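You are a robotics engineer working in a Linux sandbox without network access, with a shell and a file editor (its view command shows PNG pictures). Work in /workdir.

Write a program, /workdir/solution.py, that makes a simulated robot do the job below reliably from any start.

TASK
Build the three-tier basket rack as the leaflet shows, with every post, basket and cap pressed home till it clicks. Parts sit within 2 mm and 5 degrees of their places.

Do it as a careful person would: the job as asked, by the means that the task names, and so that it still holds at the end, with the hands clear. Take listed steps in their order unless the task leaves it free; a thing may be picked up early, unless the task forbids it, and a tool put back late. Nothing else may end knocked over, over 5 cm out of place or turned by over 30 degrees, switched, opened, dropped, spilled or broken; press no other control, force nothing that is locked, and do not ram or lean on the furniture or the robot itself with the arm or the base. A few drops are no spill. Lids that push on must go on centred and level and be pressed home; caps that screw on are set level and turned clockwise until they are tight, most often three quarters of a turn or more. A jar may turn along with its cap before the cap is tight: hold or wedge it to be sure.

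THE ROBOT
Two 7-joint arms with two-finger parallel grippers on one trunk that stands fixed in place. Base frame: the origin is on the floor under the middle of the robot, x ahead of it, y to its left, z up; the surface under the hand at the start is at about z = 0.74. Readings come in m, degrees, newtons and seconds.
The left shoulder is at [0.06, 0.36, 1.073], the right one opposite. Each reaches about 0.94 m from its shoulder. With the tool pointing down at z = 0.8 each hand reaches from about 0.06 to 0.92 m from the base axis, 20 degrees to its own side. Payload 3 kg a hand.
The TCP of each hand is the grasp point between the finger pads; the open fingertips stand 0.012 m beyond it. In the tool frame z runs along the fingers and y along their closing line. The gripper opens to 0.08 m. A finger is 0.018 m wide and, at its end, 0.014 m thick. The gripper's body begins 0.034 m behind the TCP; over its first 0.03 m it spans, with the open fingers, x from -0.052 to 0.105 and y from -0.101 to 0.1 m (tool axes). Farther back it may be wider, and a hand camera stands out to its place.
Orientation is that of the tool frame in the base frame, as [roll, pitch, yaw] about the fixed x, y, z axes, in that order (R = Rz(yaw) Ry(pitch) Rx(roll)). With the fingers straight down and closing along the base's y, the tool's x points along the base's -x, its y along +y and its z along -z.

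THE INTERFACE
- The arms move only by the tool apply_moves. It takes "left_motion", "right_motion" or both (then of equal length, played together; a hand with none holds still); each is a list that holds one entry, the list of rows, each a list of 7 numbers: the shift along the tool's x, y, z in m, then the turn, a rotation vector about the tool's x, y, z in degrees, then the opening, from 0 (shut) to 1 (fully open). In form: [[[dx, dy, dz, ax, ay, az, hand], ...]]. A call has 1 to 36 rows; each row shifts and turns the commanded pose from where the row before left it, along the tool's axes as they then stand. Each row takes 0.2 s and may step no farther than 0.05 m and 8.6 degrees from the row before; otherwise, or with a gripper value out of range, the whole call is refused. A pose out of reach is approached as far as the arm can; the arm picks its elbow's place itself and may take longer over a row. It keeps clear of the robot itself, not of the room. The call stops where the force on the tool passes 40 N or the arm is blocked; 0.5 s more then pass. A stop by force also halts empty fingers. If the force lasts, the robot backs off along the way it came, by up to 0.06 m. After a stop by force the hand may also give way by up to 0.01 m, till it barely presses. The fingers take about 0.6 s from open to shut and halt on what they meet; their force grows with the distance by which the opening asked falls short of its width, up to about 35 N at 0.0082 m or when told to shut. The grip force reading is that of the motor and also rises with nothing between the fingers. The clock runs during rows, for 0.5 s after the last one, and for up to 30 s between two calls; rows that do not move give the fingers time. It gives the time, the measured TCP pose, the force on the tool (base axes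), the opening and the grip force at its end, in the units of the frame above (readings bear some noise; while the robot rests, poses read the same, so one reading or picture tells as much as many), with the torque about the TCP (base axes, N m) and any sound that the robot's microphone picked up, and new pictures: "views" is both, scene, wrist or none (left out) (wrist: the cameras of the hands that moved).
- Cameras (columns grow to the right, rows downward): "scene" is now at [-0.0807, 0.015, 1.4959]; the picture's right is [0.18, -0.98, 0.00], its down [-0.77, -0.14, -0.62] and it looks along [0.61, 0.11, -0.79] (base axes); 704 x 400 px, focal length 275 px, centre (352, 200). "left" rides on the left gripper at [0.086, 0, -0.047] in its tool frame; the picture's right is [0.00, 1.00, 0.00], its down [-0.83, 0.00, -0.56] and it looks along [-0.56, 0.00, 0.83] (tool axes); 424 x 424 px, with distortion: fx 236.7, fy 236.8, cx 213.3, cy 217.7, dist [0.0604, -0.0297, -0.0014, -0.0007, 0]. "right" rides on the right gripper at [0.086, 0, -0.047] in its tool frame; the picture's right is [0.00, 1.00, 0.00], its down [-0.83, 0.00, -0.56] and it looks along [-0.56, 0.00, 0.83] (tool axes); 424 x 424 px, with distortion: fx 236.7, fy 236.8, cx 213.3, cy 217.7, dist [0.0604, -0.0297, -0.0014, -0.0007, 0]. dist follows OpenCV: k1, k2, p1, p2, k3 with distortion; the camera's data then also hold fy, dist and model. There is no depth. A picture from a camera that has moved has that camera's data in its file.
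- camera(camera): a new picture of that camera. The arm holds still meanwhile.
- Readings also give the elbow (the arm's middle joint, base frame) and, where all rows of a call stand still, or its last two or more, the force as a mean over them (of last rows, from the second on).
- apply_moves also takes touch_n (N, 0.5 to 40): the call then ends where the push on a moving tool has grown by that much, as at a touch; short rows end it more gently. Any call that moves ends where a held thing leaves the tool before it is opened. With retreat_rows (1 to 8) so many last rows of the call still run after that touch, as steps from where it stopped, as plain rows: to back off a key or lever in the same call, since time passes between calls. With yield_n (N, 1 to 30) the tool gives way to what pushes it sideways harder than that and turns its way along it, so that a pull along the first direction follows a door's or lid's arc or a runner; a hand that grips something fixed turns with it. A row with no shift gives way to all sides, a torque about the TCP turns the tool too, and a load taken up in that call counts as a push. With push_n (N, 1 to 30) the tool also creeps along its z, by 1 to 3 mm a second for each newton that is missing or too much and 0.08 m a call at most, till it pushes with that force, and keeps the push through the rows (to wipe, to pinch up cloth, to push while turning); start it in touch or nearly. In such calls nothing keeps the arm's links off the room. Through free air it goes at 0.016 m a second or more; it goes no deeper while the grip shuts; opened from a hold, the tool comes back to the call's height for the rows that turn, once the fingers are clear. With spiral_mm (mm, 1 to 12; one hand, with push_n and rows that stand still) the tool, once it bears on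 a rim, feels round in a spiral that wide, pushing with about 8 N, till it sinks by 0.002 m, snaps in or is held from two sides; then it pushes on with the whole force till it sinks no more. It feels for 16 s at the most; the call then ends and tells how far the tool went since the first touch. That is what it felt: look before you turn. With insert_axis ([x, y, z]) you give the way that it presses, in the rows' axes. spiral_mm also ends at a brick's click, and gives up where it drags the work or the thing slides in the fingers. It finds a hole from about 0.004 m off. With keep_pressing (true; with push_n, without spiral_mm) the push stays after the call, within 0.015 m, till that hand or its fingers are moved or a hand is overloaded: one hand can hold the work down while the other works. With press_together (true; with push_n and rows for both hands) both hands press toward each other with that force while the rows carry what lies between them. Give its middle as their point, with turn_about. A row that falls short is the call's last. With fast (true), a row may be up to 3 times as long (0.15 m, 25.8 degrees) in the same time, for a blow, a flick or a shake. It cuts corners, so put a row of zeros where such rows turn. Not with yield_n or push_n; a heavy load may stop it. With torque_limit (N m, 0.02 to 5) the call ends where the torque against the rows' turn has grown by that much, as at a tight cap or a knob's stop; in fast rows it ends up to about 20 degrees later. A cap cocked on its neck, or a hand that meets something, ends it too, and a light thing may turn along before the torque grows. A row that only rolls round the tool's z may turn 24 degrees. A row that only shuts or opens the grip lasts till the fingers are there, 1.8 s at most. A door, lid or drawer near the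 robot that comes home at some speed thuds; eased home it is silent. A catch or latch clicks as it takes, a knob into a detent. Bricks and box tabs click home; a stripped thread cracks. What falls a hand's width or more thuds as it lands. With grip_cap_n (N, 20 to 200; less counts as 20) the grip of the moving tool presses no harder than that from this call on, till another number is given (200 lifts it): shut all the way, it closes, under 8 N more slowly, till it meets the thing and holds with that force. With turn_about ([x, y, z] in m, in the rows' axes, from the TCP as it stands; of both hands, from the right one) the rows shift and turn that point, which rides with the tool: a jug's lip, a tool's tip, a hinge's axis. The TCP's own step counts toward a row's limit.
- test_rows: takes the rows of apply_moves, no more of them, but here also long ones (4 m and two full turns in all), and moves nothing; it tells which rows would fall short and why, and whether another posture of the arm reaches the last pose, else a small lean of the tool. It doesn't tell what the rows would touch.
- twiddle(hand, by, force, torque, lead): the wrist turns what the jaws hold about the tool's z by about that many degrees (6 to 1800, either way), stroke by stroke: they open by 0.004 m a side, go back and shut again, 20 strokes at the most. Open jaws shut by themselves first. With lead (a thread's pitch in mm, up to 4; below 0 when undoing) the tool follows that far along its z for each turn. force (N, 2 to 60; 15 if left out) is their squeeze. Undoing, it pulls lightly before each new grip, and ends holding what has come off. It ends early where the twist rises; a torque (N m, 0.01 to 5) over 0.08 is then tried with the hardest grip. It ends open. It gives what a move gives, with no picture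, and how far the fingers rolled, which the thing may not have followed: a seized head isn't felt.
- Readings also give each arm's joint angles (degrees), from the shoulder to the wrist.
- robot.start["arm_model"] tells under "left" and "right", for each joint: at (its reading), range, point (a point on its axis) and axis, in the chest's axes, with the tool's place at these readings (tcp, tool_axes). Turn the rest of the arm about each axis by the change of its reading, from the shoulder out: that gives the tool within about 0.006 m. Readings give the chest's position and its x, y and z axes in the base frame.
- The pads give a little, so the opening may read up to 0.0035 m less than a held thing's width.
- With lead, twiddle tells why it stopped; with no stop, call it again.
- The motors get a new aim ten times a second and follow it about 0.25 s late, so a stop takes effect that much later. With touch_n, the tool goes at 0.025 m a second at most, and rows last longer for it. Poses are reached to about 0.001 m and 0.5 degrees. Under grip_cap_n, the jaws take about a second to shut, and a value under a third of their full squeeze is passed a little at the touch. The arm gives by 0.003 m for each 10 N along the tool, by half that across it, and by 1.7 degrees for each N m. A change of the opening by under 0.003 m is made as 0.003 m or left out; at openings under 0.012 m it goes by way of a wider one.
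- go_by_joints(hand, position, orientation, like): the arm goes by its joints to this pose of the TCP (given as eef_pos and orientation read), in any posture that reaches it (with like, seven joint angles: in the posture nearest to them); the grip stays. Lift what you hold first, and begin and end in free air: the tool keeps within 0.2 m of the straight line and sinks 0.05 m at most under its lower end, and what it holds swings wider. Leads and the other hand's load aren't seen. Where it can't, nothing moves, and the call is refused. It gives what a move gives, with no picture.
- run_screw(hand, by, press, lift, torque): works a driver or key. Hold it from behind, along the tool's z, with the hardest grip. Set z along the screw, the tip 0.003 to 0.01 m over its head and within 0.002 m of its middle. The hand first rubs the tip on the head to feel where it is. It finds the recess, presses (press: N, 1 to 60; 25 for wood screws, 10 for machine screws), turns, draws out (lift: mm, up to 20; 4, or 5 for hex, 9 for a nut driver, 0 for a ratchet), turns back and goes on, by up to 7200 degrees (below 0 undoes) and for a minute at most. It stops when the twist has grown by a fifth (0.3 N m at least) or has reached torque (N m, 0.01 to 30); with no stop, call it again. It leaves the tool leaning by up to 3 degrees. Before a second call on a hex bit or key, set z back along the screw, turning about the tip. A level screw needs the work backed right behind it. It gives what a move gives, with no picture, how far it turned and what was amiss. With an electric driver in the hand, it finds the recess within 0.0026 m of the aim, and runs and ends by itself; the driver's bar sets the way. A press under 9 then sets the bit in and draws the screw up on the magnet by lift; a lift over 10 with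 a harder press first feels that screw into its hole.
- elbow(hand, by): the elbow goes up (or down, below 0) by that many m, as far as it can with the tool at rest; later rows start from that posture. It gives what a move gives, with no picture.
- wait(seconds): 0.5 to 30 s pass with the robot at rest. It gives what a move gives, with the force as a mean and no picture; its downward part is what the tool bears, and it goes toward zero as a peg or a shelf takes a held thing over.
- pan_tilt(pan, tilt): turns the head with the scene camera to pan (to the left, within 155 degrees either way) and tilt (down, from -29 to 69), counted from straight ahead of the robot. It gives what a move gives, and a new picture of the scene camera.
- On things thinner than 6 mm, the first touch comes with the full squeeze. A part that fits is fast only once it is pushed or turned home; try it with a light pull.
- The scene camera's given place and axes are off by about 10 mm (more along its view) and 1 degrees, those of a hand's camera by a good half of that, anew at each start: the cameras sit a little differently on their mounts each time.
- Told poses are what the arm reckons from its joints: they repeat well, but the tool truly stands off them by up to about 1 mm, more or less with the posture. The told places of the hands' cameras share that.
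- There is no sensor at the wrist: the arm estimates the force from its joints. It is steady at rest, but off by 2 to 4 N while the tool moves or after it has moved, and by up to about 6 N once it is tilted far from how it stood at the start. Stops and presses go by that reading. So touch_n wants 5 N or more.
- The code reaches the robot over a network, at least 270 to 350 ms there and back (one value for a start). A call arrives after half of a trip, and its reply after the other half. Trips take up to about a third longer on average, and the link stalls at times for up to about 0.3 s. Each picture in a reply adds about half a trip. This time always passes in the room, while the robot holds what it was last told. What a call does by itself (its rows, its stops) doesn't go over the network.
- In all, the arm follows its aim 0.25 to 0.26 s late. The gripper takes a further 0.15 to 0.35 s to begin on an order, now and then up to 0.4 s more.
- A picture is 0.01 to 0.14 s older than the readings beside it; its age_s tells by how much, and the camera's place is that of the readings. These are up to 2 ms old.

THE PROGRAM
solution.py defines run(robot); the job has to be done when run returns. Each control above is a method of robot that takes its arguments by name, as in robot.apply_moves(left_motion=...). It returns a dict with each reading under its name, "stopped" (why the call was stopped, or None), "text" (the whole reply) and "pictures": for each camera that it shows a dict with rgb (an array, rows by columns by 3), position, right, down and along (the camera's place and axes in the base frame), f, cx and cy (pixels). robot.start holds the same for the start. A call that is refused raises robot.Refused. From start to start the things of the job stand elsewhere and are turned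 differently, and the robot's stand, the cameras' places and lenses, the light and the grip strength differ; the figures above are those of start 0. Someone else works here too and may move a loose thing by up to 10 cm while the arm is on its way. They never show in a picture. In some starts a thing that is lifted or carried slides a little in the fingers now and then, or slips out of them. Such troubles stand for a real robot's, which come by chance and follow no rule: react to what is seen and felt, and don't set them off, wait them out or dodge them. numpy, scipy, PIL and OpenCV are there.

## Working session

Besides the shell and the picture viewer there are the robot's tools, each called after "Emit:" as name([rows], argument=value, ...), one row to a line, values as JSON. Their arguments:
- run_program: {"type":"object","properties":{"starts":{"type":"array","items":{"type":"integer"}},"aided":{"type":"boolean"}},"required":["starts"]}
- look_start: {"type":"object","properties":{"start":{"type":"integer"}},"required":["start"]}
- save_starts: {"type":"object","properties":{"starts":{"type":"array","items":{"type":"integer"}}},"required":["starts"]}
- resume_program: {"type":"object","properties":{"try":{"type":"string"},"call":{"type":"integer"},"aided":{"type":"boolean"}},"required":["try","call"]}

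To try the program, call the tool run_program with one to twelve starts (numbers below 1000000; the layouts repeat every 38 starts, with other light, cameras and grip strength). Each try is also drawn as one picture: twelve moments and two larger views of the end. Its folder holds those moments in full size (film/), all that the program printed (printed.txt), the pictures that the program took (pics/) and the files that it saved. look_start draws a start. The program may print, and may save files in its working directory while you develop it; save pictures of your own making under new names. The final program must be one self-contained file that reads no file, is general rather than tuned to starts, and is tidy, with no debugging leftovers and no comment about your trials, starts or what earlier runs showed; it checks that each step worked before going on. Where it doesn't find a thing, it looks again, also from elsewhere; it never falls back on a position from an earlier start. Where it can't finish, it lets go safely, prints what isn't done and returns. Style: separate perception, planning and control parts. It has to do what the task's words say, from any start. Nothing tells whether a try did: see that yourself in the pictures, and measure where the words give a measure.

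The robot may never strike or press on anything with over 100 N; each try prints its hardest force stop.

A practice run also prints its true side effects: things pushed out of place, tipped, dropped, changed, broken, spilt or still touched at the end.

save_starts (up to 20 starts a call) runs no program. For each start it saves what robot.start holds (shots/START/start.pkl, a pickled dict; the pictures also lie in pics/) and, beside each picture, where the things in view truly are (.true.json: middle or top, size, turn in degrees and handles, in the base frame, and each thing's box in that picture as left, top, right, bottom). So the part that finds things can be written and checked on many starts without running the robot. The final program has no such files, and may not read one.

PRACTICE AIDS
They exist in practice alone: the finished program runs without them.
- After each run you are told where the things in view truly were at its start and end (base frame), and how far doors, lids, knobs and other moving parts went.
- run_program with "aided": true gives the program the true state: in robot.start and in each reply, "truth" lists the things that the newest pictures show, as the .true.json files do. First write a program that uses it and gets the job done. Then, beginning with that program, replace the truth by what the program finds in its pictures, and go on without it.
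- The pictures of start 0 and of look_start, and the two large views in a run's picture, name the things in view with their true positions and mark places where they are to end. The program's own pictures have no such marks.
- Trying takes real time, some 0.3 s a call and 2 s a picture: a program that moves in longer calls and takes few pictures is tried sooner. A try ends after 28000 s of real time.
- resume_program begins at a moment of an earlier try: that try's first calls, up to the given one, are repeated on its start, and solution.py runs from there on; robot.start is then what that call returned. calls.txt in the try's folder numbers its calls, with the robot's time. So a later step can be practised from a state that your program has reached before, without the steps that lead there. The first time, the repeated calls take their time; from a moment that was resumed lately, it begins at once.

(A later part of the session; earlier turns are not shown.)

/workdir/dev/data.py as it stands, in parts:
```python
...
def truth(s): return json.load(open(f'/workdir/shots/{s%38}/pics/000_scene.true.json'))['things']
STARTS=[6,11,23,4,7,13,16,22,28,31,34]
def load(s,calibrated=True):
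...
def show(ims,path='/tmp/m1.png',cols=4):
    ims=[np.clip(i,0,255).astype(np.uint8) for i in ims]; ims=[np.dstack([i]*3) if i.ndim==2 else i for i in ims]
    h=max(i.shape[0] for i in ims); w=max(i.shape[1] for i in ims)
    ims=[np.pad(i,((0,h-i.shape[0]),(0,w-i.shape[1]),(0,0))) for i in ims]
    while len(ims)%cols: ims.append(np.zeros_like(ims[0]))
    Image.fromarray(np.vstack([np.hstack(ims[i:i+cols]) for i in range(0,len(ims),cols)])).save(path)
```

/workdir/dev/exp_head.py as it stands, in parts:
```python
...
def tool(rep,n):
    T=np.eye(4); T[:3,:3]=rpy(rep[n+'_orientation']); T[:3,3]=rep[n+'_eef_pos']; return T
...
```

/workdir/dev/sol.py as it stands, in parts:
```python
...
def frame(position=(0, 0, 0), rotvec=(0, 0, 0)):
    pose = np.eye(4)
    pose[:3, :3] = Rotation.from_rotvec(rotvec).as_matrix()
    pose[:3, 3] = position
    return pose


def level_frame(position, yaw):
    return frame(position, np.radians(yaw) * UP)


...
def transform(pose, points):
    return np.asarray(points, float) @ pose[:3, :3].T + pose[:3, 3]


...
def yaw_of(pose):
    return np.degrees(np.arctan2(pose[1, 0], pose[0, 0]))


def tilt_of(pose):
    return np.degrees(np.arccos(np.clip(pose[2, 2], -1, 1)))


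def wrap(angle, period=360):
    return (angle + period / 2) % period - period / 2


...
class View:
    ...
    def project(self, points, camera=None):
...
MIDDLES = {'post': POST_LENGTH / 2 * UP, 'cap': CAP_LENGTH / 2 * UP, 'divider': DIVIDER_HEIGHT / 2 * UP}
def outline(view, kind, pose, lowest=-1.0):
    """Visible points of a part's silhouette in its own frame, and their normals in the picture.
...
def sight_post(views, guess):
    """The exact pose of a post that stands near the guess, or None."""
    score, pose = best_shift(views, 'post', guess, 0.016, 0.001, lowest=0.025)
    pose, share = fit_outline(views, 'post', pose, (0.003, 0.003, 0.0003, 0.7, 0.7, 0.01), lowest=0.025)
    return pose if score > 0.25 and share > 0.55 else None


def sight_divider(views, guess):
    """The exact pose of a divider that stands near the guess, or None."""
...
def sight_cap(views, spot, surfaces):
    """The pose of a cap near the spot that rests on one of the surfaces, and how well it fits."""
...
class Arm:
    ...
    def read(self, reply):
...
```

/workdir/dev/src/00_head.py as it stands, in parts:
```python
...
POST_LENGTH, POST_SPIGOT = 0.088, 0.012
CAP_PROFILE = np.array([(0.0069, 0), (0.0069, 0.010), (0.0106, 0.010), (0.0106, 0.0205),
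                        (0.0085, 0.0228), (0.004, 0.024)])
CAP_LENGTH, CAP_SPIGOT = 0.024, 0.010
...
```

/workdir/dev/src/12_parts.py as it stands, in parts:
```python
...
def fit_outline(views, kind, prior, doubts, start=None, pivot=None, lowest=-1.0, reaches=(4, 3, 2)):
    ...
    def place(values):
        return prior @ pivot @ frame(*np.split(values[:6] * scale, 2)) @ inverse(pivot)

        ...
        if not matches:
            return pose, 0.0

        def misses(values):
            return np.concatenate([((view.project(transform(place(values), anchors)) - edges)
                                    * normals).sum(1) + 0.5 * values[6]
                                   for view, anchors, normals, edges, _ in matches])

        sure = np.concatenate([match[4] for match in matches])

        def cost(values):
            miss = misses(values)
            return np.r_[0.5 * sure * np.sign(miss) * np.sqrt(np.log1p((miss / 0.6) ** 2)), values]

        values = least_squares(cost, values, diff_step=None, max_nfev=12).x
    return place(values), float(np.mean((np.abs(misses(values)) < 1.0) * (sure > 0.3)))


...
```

```bash
cd /workdir/dev; cat > /tmp/t.py <<'E'
from data import *
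rng=np.random.default_rng(1); ims=[]
def draw(v,k,T,low=-1,size=40,sc=4):
    a,n=outline(v,k,T,low); c=v.project(transform(T,MIDDLES[k])); 
    M=np.array([[-sc,0,sc*(c[0]+size)],[0,-sc,sc*(c[1]+size)]]); im=cv2.warpAffine(v.rgb,M,(2*size*sc,2*size*sc),flags=cv2.INTER_CUBIC)
    for p in v.project(transform(T,a)): cv2.circle(im,tuple(np.round(M@np.r_[p,1]).astype(int)),1,(0,255,0),-1)
    return im
for s in STARTS:
    arms,views=load(s); tr=truth(s); line=f'{s:2d} '; t0=time.time()
    def nearest(v,k): return min([t for t in tr if k in t['name']],key=lambda t:np.linalg.norm(np.array(t['centre'][:2])-v.tool[:2,3]))
    for v in views:
        if v.tag=='post':
            t=nearest(v,'post'); T=sight_post([v],frame((*(t['centre'][:2]+rng.normal(0,.005,2)),.749)))
            line+='P '+('None' if T is None else ' '.join(f'{x:.1f}' for x in (transform(T,MIDDLES['post'])-t['centre'])[:2]*1e3))+'; '
    dv=[v for v in views if v.tag=='divider']
    for a,b in zip(dv[::2],dv[1::2]):
        t=nearest(a,'divider'); T=sight_divider([a,b],level_frame((*(t['centre'][:2]+rng.normal(0,.003,2)),.749),t['yaw']+rng.normal(0,2)))
        line+='D '+('None' if T is None else ' '.join(f'{x:.1f}' for x in [*(transform(T,MIDDLES['divider'])-t['centre'])[:2]*1e3,wrap(yaw_of(T)-t['yaw'])]))+'; '
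        if s in(6,13) and T is not None: ims.append(draw(a,'divider',T,.018,90,2))
    cv=[v for v in views if v.tag=='cap']
    for a,b in zip(cv[::2],cv[1::2]):
        t=nearest(a,'cap'); T,q=sight_cap([a,b],t['centre']+rng.normal(0,.004,3),(.74,.749))
        line+='C '+' '.join(f'{x:.1f}' for x in (transform(T,MIDDLES['cap'])-t['centre'])*1e3)+f" t{tilt_of(T):.0f}/{t['tilt']} q{q:.2f}; "
        if t['tilt']>0 and len(ims)<20: ims+=[draw(a,'cap',T,size=30,sc=6),draw(b,'cap',T,size=30,sc=6)]
    print(line,round(time.time()-t0,1))
show(ims,cols=5)
E
./py /tmp/t.py
```

```text
 6 P -0.3 0.1; P -1.3 -0.5; P -1.5 -0.8; P -0.7 -0.1; D None; D None; C -0.4 0.9 0.0 t0/0 q0.88; C -0.7 0.4 -1.0 t134/134 q0.78; C -1.0 -0.6 0.0 t0/0 q0.76;  1.0
11 P -1.0 0.4; P -2.4 0.1; P -1.1 0.1; P -1.9 0.6; D None; D None; C 0.9 0.7 -9.0 t0/0 q0.62; C 0.1 1.3 1.0 t69/68 q0.72; C -0.8 0.1 1.0 t90/90 q0.61;  1.0
23 P 2.2 0.5; P 2.0 -0.5; P None; P None; D 2.6 -1.7 -1.2; D None; C 0.2 -0.4 0.0 t0/0 q0.92; C 0.1 0.3 0.0 t0/0 q0.89; C -0.6 1.5 0.0 t0/0 q0.48;  1.0
 4 P 0.3 0.1; P 0.5 -0.1; P -2.2 0.3; P -1.5 0.3; D None; D None; C 0.2 0.5 0.0 t0/0 q0.90; C 0.4 -0.0 0.0 t0/0 q0.93; C -1.1 0.5 0.0 t0/0 q0.73;  0.9
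 7 P None; P -1.7 1.7; P None; P None; D None; D None; C -0.5 1.4 0.0 t0/0 q0.92; C 0.6 0.2 1.0 t69/69 q0.72; C -4.8 0.9 9.0 t134/0 q0.56;  0.9
13 P None; P -0.7 -1.2; P 1.3 0.6; P 0.4 0.7; D None; D None; C -0.5 -0.4 0.0 t0/0 q0.77; C -0.6 -1.4 0.0 t180/180 q0.82; C 3.1 1.2 -0.0 t134/0 q0.54;  1.0
16 P -1.0 0.4; P -0.5 0.3; P 0.7 -0.3; P 0.6 -0.1; D None; D 2.5 -0.5 1.8; C 0.3 -0.1 0.0 t0/0 q0.89; C -1.0 1.3 1.0 t69/69 q0.75; C 0.4 -0.0 0.0 t0/0 q0.86;  0.9
22 P -0.2 0.9; P 0.2 0.5; P -1.7 -0.1; P -2.0 0.0; D -0.4 -0.2 0.2; D -0.1 0.5 -0.3; C -1.2 0.7 0.0 t0/0 q0.89; C -0.4 -0.2 0.0 t0/0 q0.92; C 0.6 0.8 0.0 t0/0 q0.65;  0.9
28 P -0.6 -0.7; P -0.9 -0.6; P 0.2 0.8; P -0.3 1.1; D None; D 1.1 1.8 0.3; C -0.8 0.2 0.0 t0/0 q0.89; C 0.1 0.2 0.0 t0/0 q0.90; C 0.3 2.4 0.0 t0/0 q0.60;  0.9
31 P 0.3 1.2; P 0.5 0.5; P None; P -1.8 0.3; D 1.0 0.2 -0.4; D None; C 0.5 0.7 -1.0 t134/134 q0.92; C 0.3 0.9 0.0 t0/0 q0.94; C -0.9 -0.1 0.0 t0/0 q0.58;  1.0
34 P -1.2 0.0; P -2.0 -0.1; P 1.1 -0.7; P 0.9 -0.1; D None; D 1.0 0.6 -0.2; C -0.3 -0.4 0.0 t0/0 q0.91; C 0.5 -0.4 0.0 t180/180 q0.79; C 1.6 0.3 0.0 t0/0 q0.70;  0.9
```

View /tmp/m1.png

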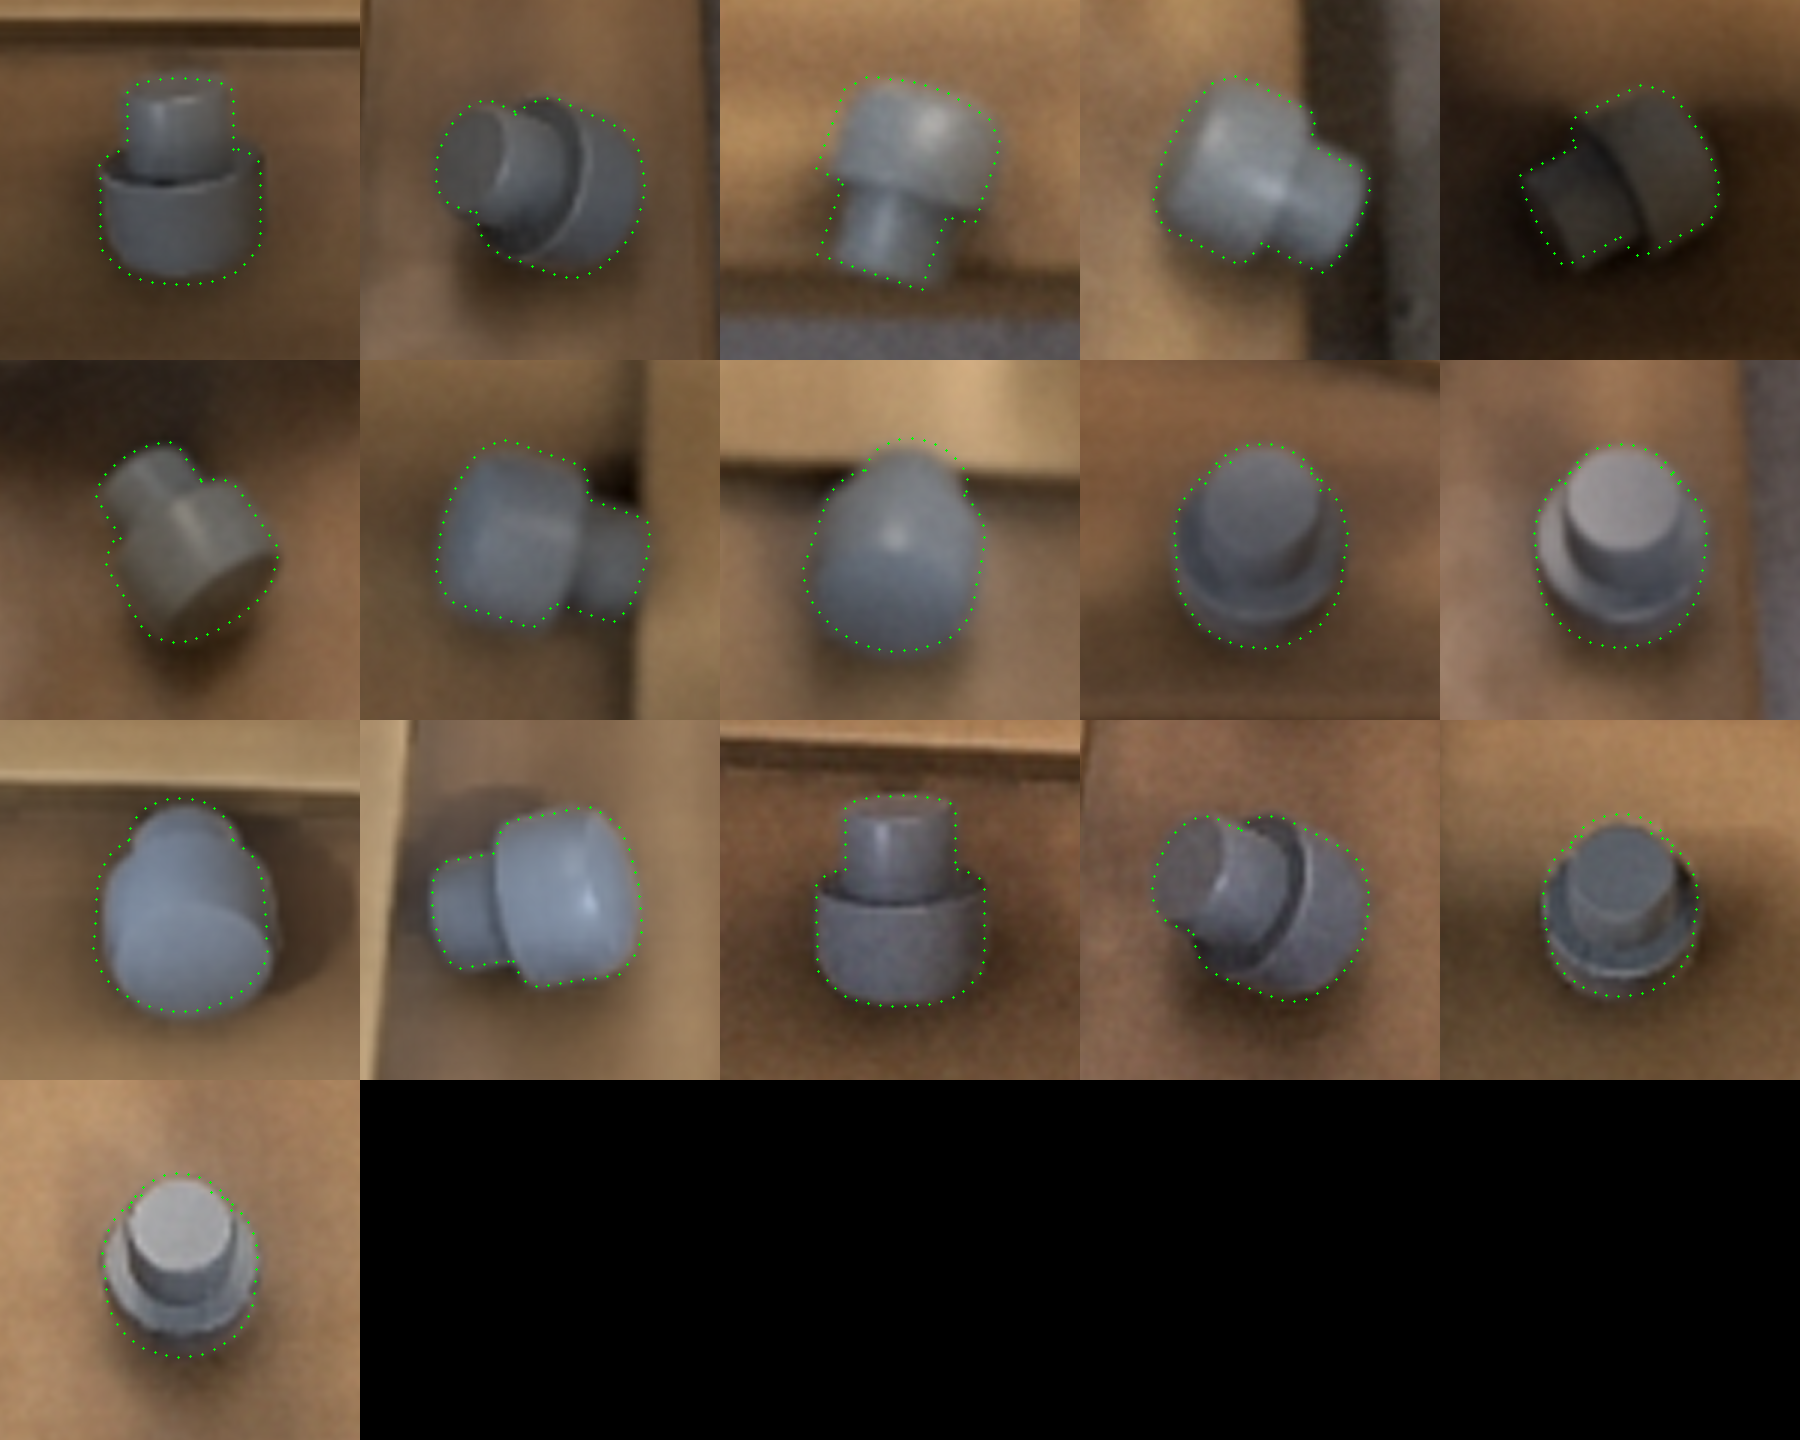

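```bash
cd /workdir/dev; python3 - <<'E'
s=open('src/12_parts.py').read()
old=s[s.index("        sure = np.concatenate([match[4]"):s.index("    return place(values), float(")]
new='''        sure = np.concatenate([match[4] for match in matches])
        miss = misses(values)
        slopes = np.column_stack([misses(values + 0.01 * step) - miss for step in np.eye(7)]) / 0.01
        change = np.zeros(7)
        for _ in range(6):
            weighted = slopes.T * (0.7 * sure / (1 + ((miss + slopes @ change) / (0.25 * reach)) ** 2))
            change = -np.linalg.solve(weighted @ slopes + np.eye(7), weighted @ miss + values)
        values = values + change
'''
s=s.replace(old,new)
open('src/12_parts.py','w').write(s)
s=open('src/00_head.py').read()
s=s.replace('''(0.0106, 0.010), (0.0106, 0.0205),
                        (0.0085, 0.0228), (0.004, 0.024)])''','''(0.0107, 0.010), (0.0101, 0.021),
                        (0.007, 0.023), (0.002, 0.024)])''')
open('src/00_head.py','w').write(s)
s=open('/tmp/t.py').read()
s=s.replace("        if s in(6,13) and T is not None: ims.append(draw(a,'divider',T,.018,90,2))","        T=level_frame((*t['centre'][:2],.749),t['yaw']) if T is None else T\n        if s in(6,13): ims+=[draw(a,'divider',T,.018,90,2),draw(b,'divider',T,.018,90,2)]")
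s=s.replace("if t['tilt']>0 and len(ims)<20:","if (q<.62 or abs(tilt_of(T)-t['tilt'])>10) and len(ims)<24:")
s=s.replace("            line+='P '+","            if T is None or (s==11 and v.arm.name=='left'): ims.append(draw(v,'post',frame((*t['centre'][:2],.749)) if T is None else T,.025,60,3))\n            line+='P '+")
s=s.replace("show(ims,cols=5)","show([cv2.resize(i,(270,270),interpolation=cv2.INTER_AREA) for i in ims[:28]],cols=7)")
open('/tmp/t.py','w').write(s)
E
./py /tmp/t.py
```

```text
 6 P -0.8 -0.2; P -0.9 0.1; P -0.5 -0.4; P -0.0 -0.3; D 1.1 -0.7 -2.0; D 1.3 -0.1 1.6; C -0.6 0.3 0.4 t0/0 q0.91; C -0.4 0.4 -0.6 t136/134 q0.93; C -0.5 -0.6 0.1 t0/0 q0.78;  0.9
11 P -0.9 0.5; P -1.2 0.7; P -0.7 0.5; P -1.0 0.6; D 0.1 0.3 -0.9; D -2.0 0.0 -1.5; C 0.7 0.3 0.0 t179/0 q0.79; C 0.1 0.4 0.2 t70/68 q0.85; C -0.3 -0.0 1.0 t90/90 q0.60;  0.9
23 P 1.5 0.3; P 2.2 -0.4; P -1.0 0.6; P -0.7 0.5; D 2.4 -0.8 -1.3; D 1.6 -0.3 1.7; C 0.3 -0.5 0.8 t1/0 q0.92; C 0.3 -0.1 0.5 t1/0 q0.90; C -0.3 1.2 -0.7 t0/0 q0.57;  0.9
 4 P 0.9 0.5; P 0.8 0.4; P -1.7 0.3; P -1.7 0.6; D -1.1 0.1 -0.1; D None; C 0.5 0.6 0.0 t0/0 q0.91; C 0.3 0.1 0.3 t0/0 q0.95; C -1.4 0.2 0.4 t1/0 q0.81;  0.9
 7 P -1.0 1.5; P -1.2 2.1; P -0.8 1.2; P -1.3 1.8; D 2.4 0.2 -1.3; D 1.1 1.9 1.6; C -0.2 1.2 0.2 t1/0 q0.92; C 0.7 0.6 -0.3 t65/69 q0.92; C -0.8 1.1 0.4 t0/0 q0.62;  0.9
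13 P -0.2 -1.0; P -0.3 -0.5; P 1.7 0.9; P 1.0 1.0; D -1.5 -0.7 1.3; D 3.8 0.9 0.6; C -0.6 -0.8 0.5 t0/0 q0.79; C -1.0 -1.2 0.3 t179/180 q0.87; C 0.9 0.4 0.7 t1/0 q0.64;  0.9
16 P -1.4 0.0; P -1.1 0.2; P 0.6 -0.4; P 0.6 -0.2; D -2.2 -0.3 0.4; D 3.1 0.2 1.2; C 0.1 0.1 -0.1 t0/0 q0.91; C -0.9 0.4 -0.7 t68/69 q0.94; C -0.0 -0.4 -0.1 t0/0 q0.97;  0.9
22 P -0.9 0.4; P -0.9 0.3; P -0.7 0.2; P -1.1 0.5; D -2.0 0.0 0.7; D -1.3 -0.4 -1.2; C -0.6 0.3 0.2 t0/0 q0.94; C -0.7 0.0 0.5 t0/0 q0.96; C 0.7 0.1 0.1 t1/0 q0.78;  0.9
28 P -1.2 -0.6; P -1.4 -0.4; P 0.2 1.1; P -0.2 1.2; D -2.0 0.4 0.2; D 2.7 2.0 1.3; C -0.3 0.1 -0.7 t0/0 q0.94; C -0.1 0.3 0.1 t0/0 q0.93; C 0.1 1.7 -0.0 t0/0 q0.79;  0.9
31 P 0.8 0.8; P 0.1 0.9; P 0.9 -0.4; P -1.0 0.2; D -0.3 0.3 0.6; D -2.3 0.6 -2.0; C 0.5 0.7 -0.8 t135/134 q0.93; C 0.6 0.5 0.2 t0/0 q0.95; C -0.8 -0.4 0.6 t1/0 q0.63;  0.8
34 P -2.0 0.1; P -2.4 -0.1; P 1.6 0.0; P 2.1 0.0; D -1.6 -0.3 0.6; D -0.5 0.8 -1.0; C 0.2 -0.3 -0.4 t0/0 q0.95; C -0.1 -0.3 -0.7 t180/180 q0.89; C 1.3 0.4 0.2 t1/0 q0.80;  0.8
```

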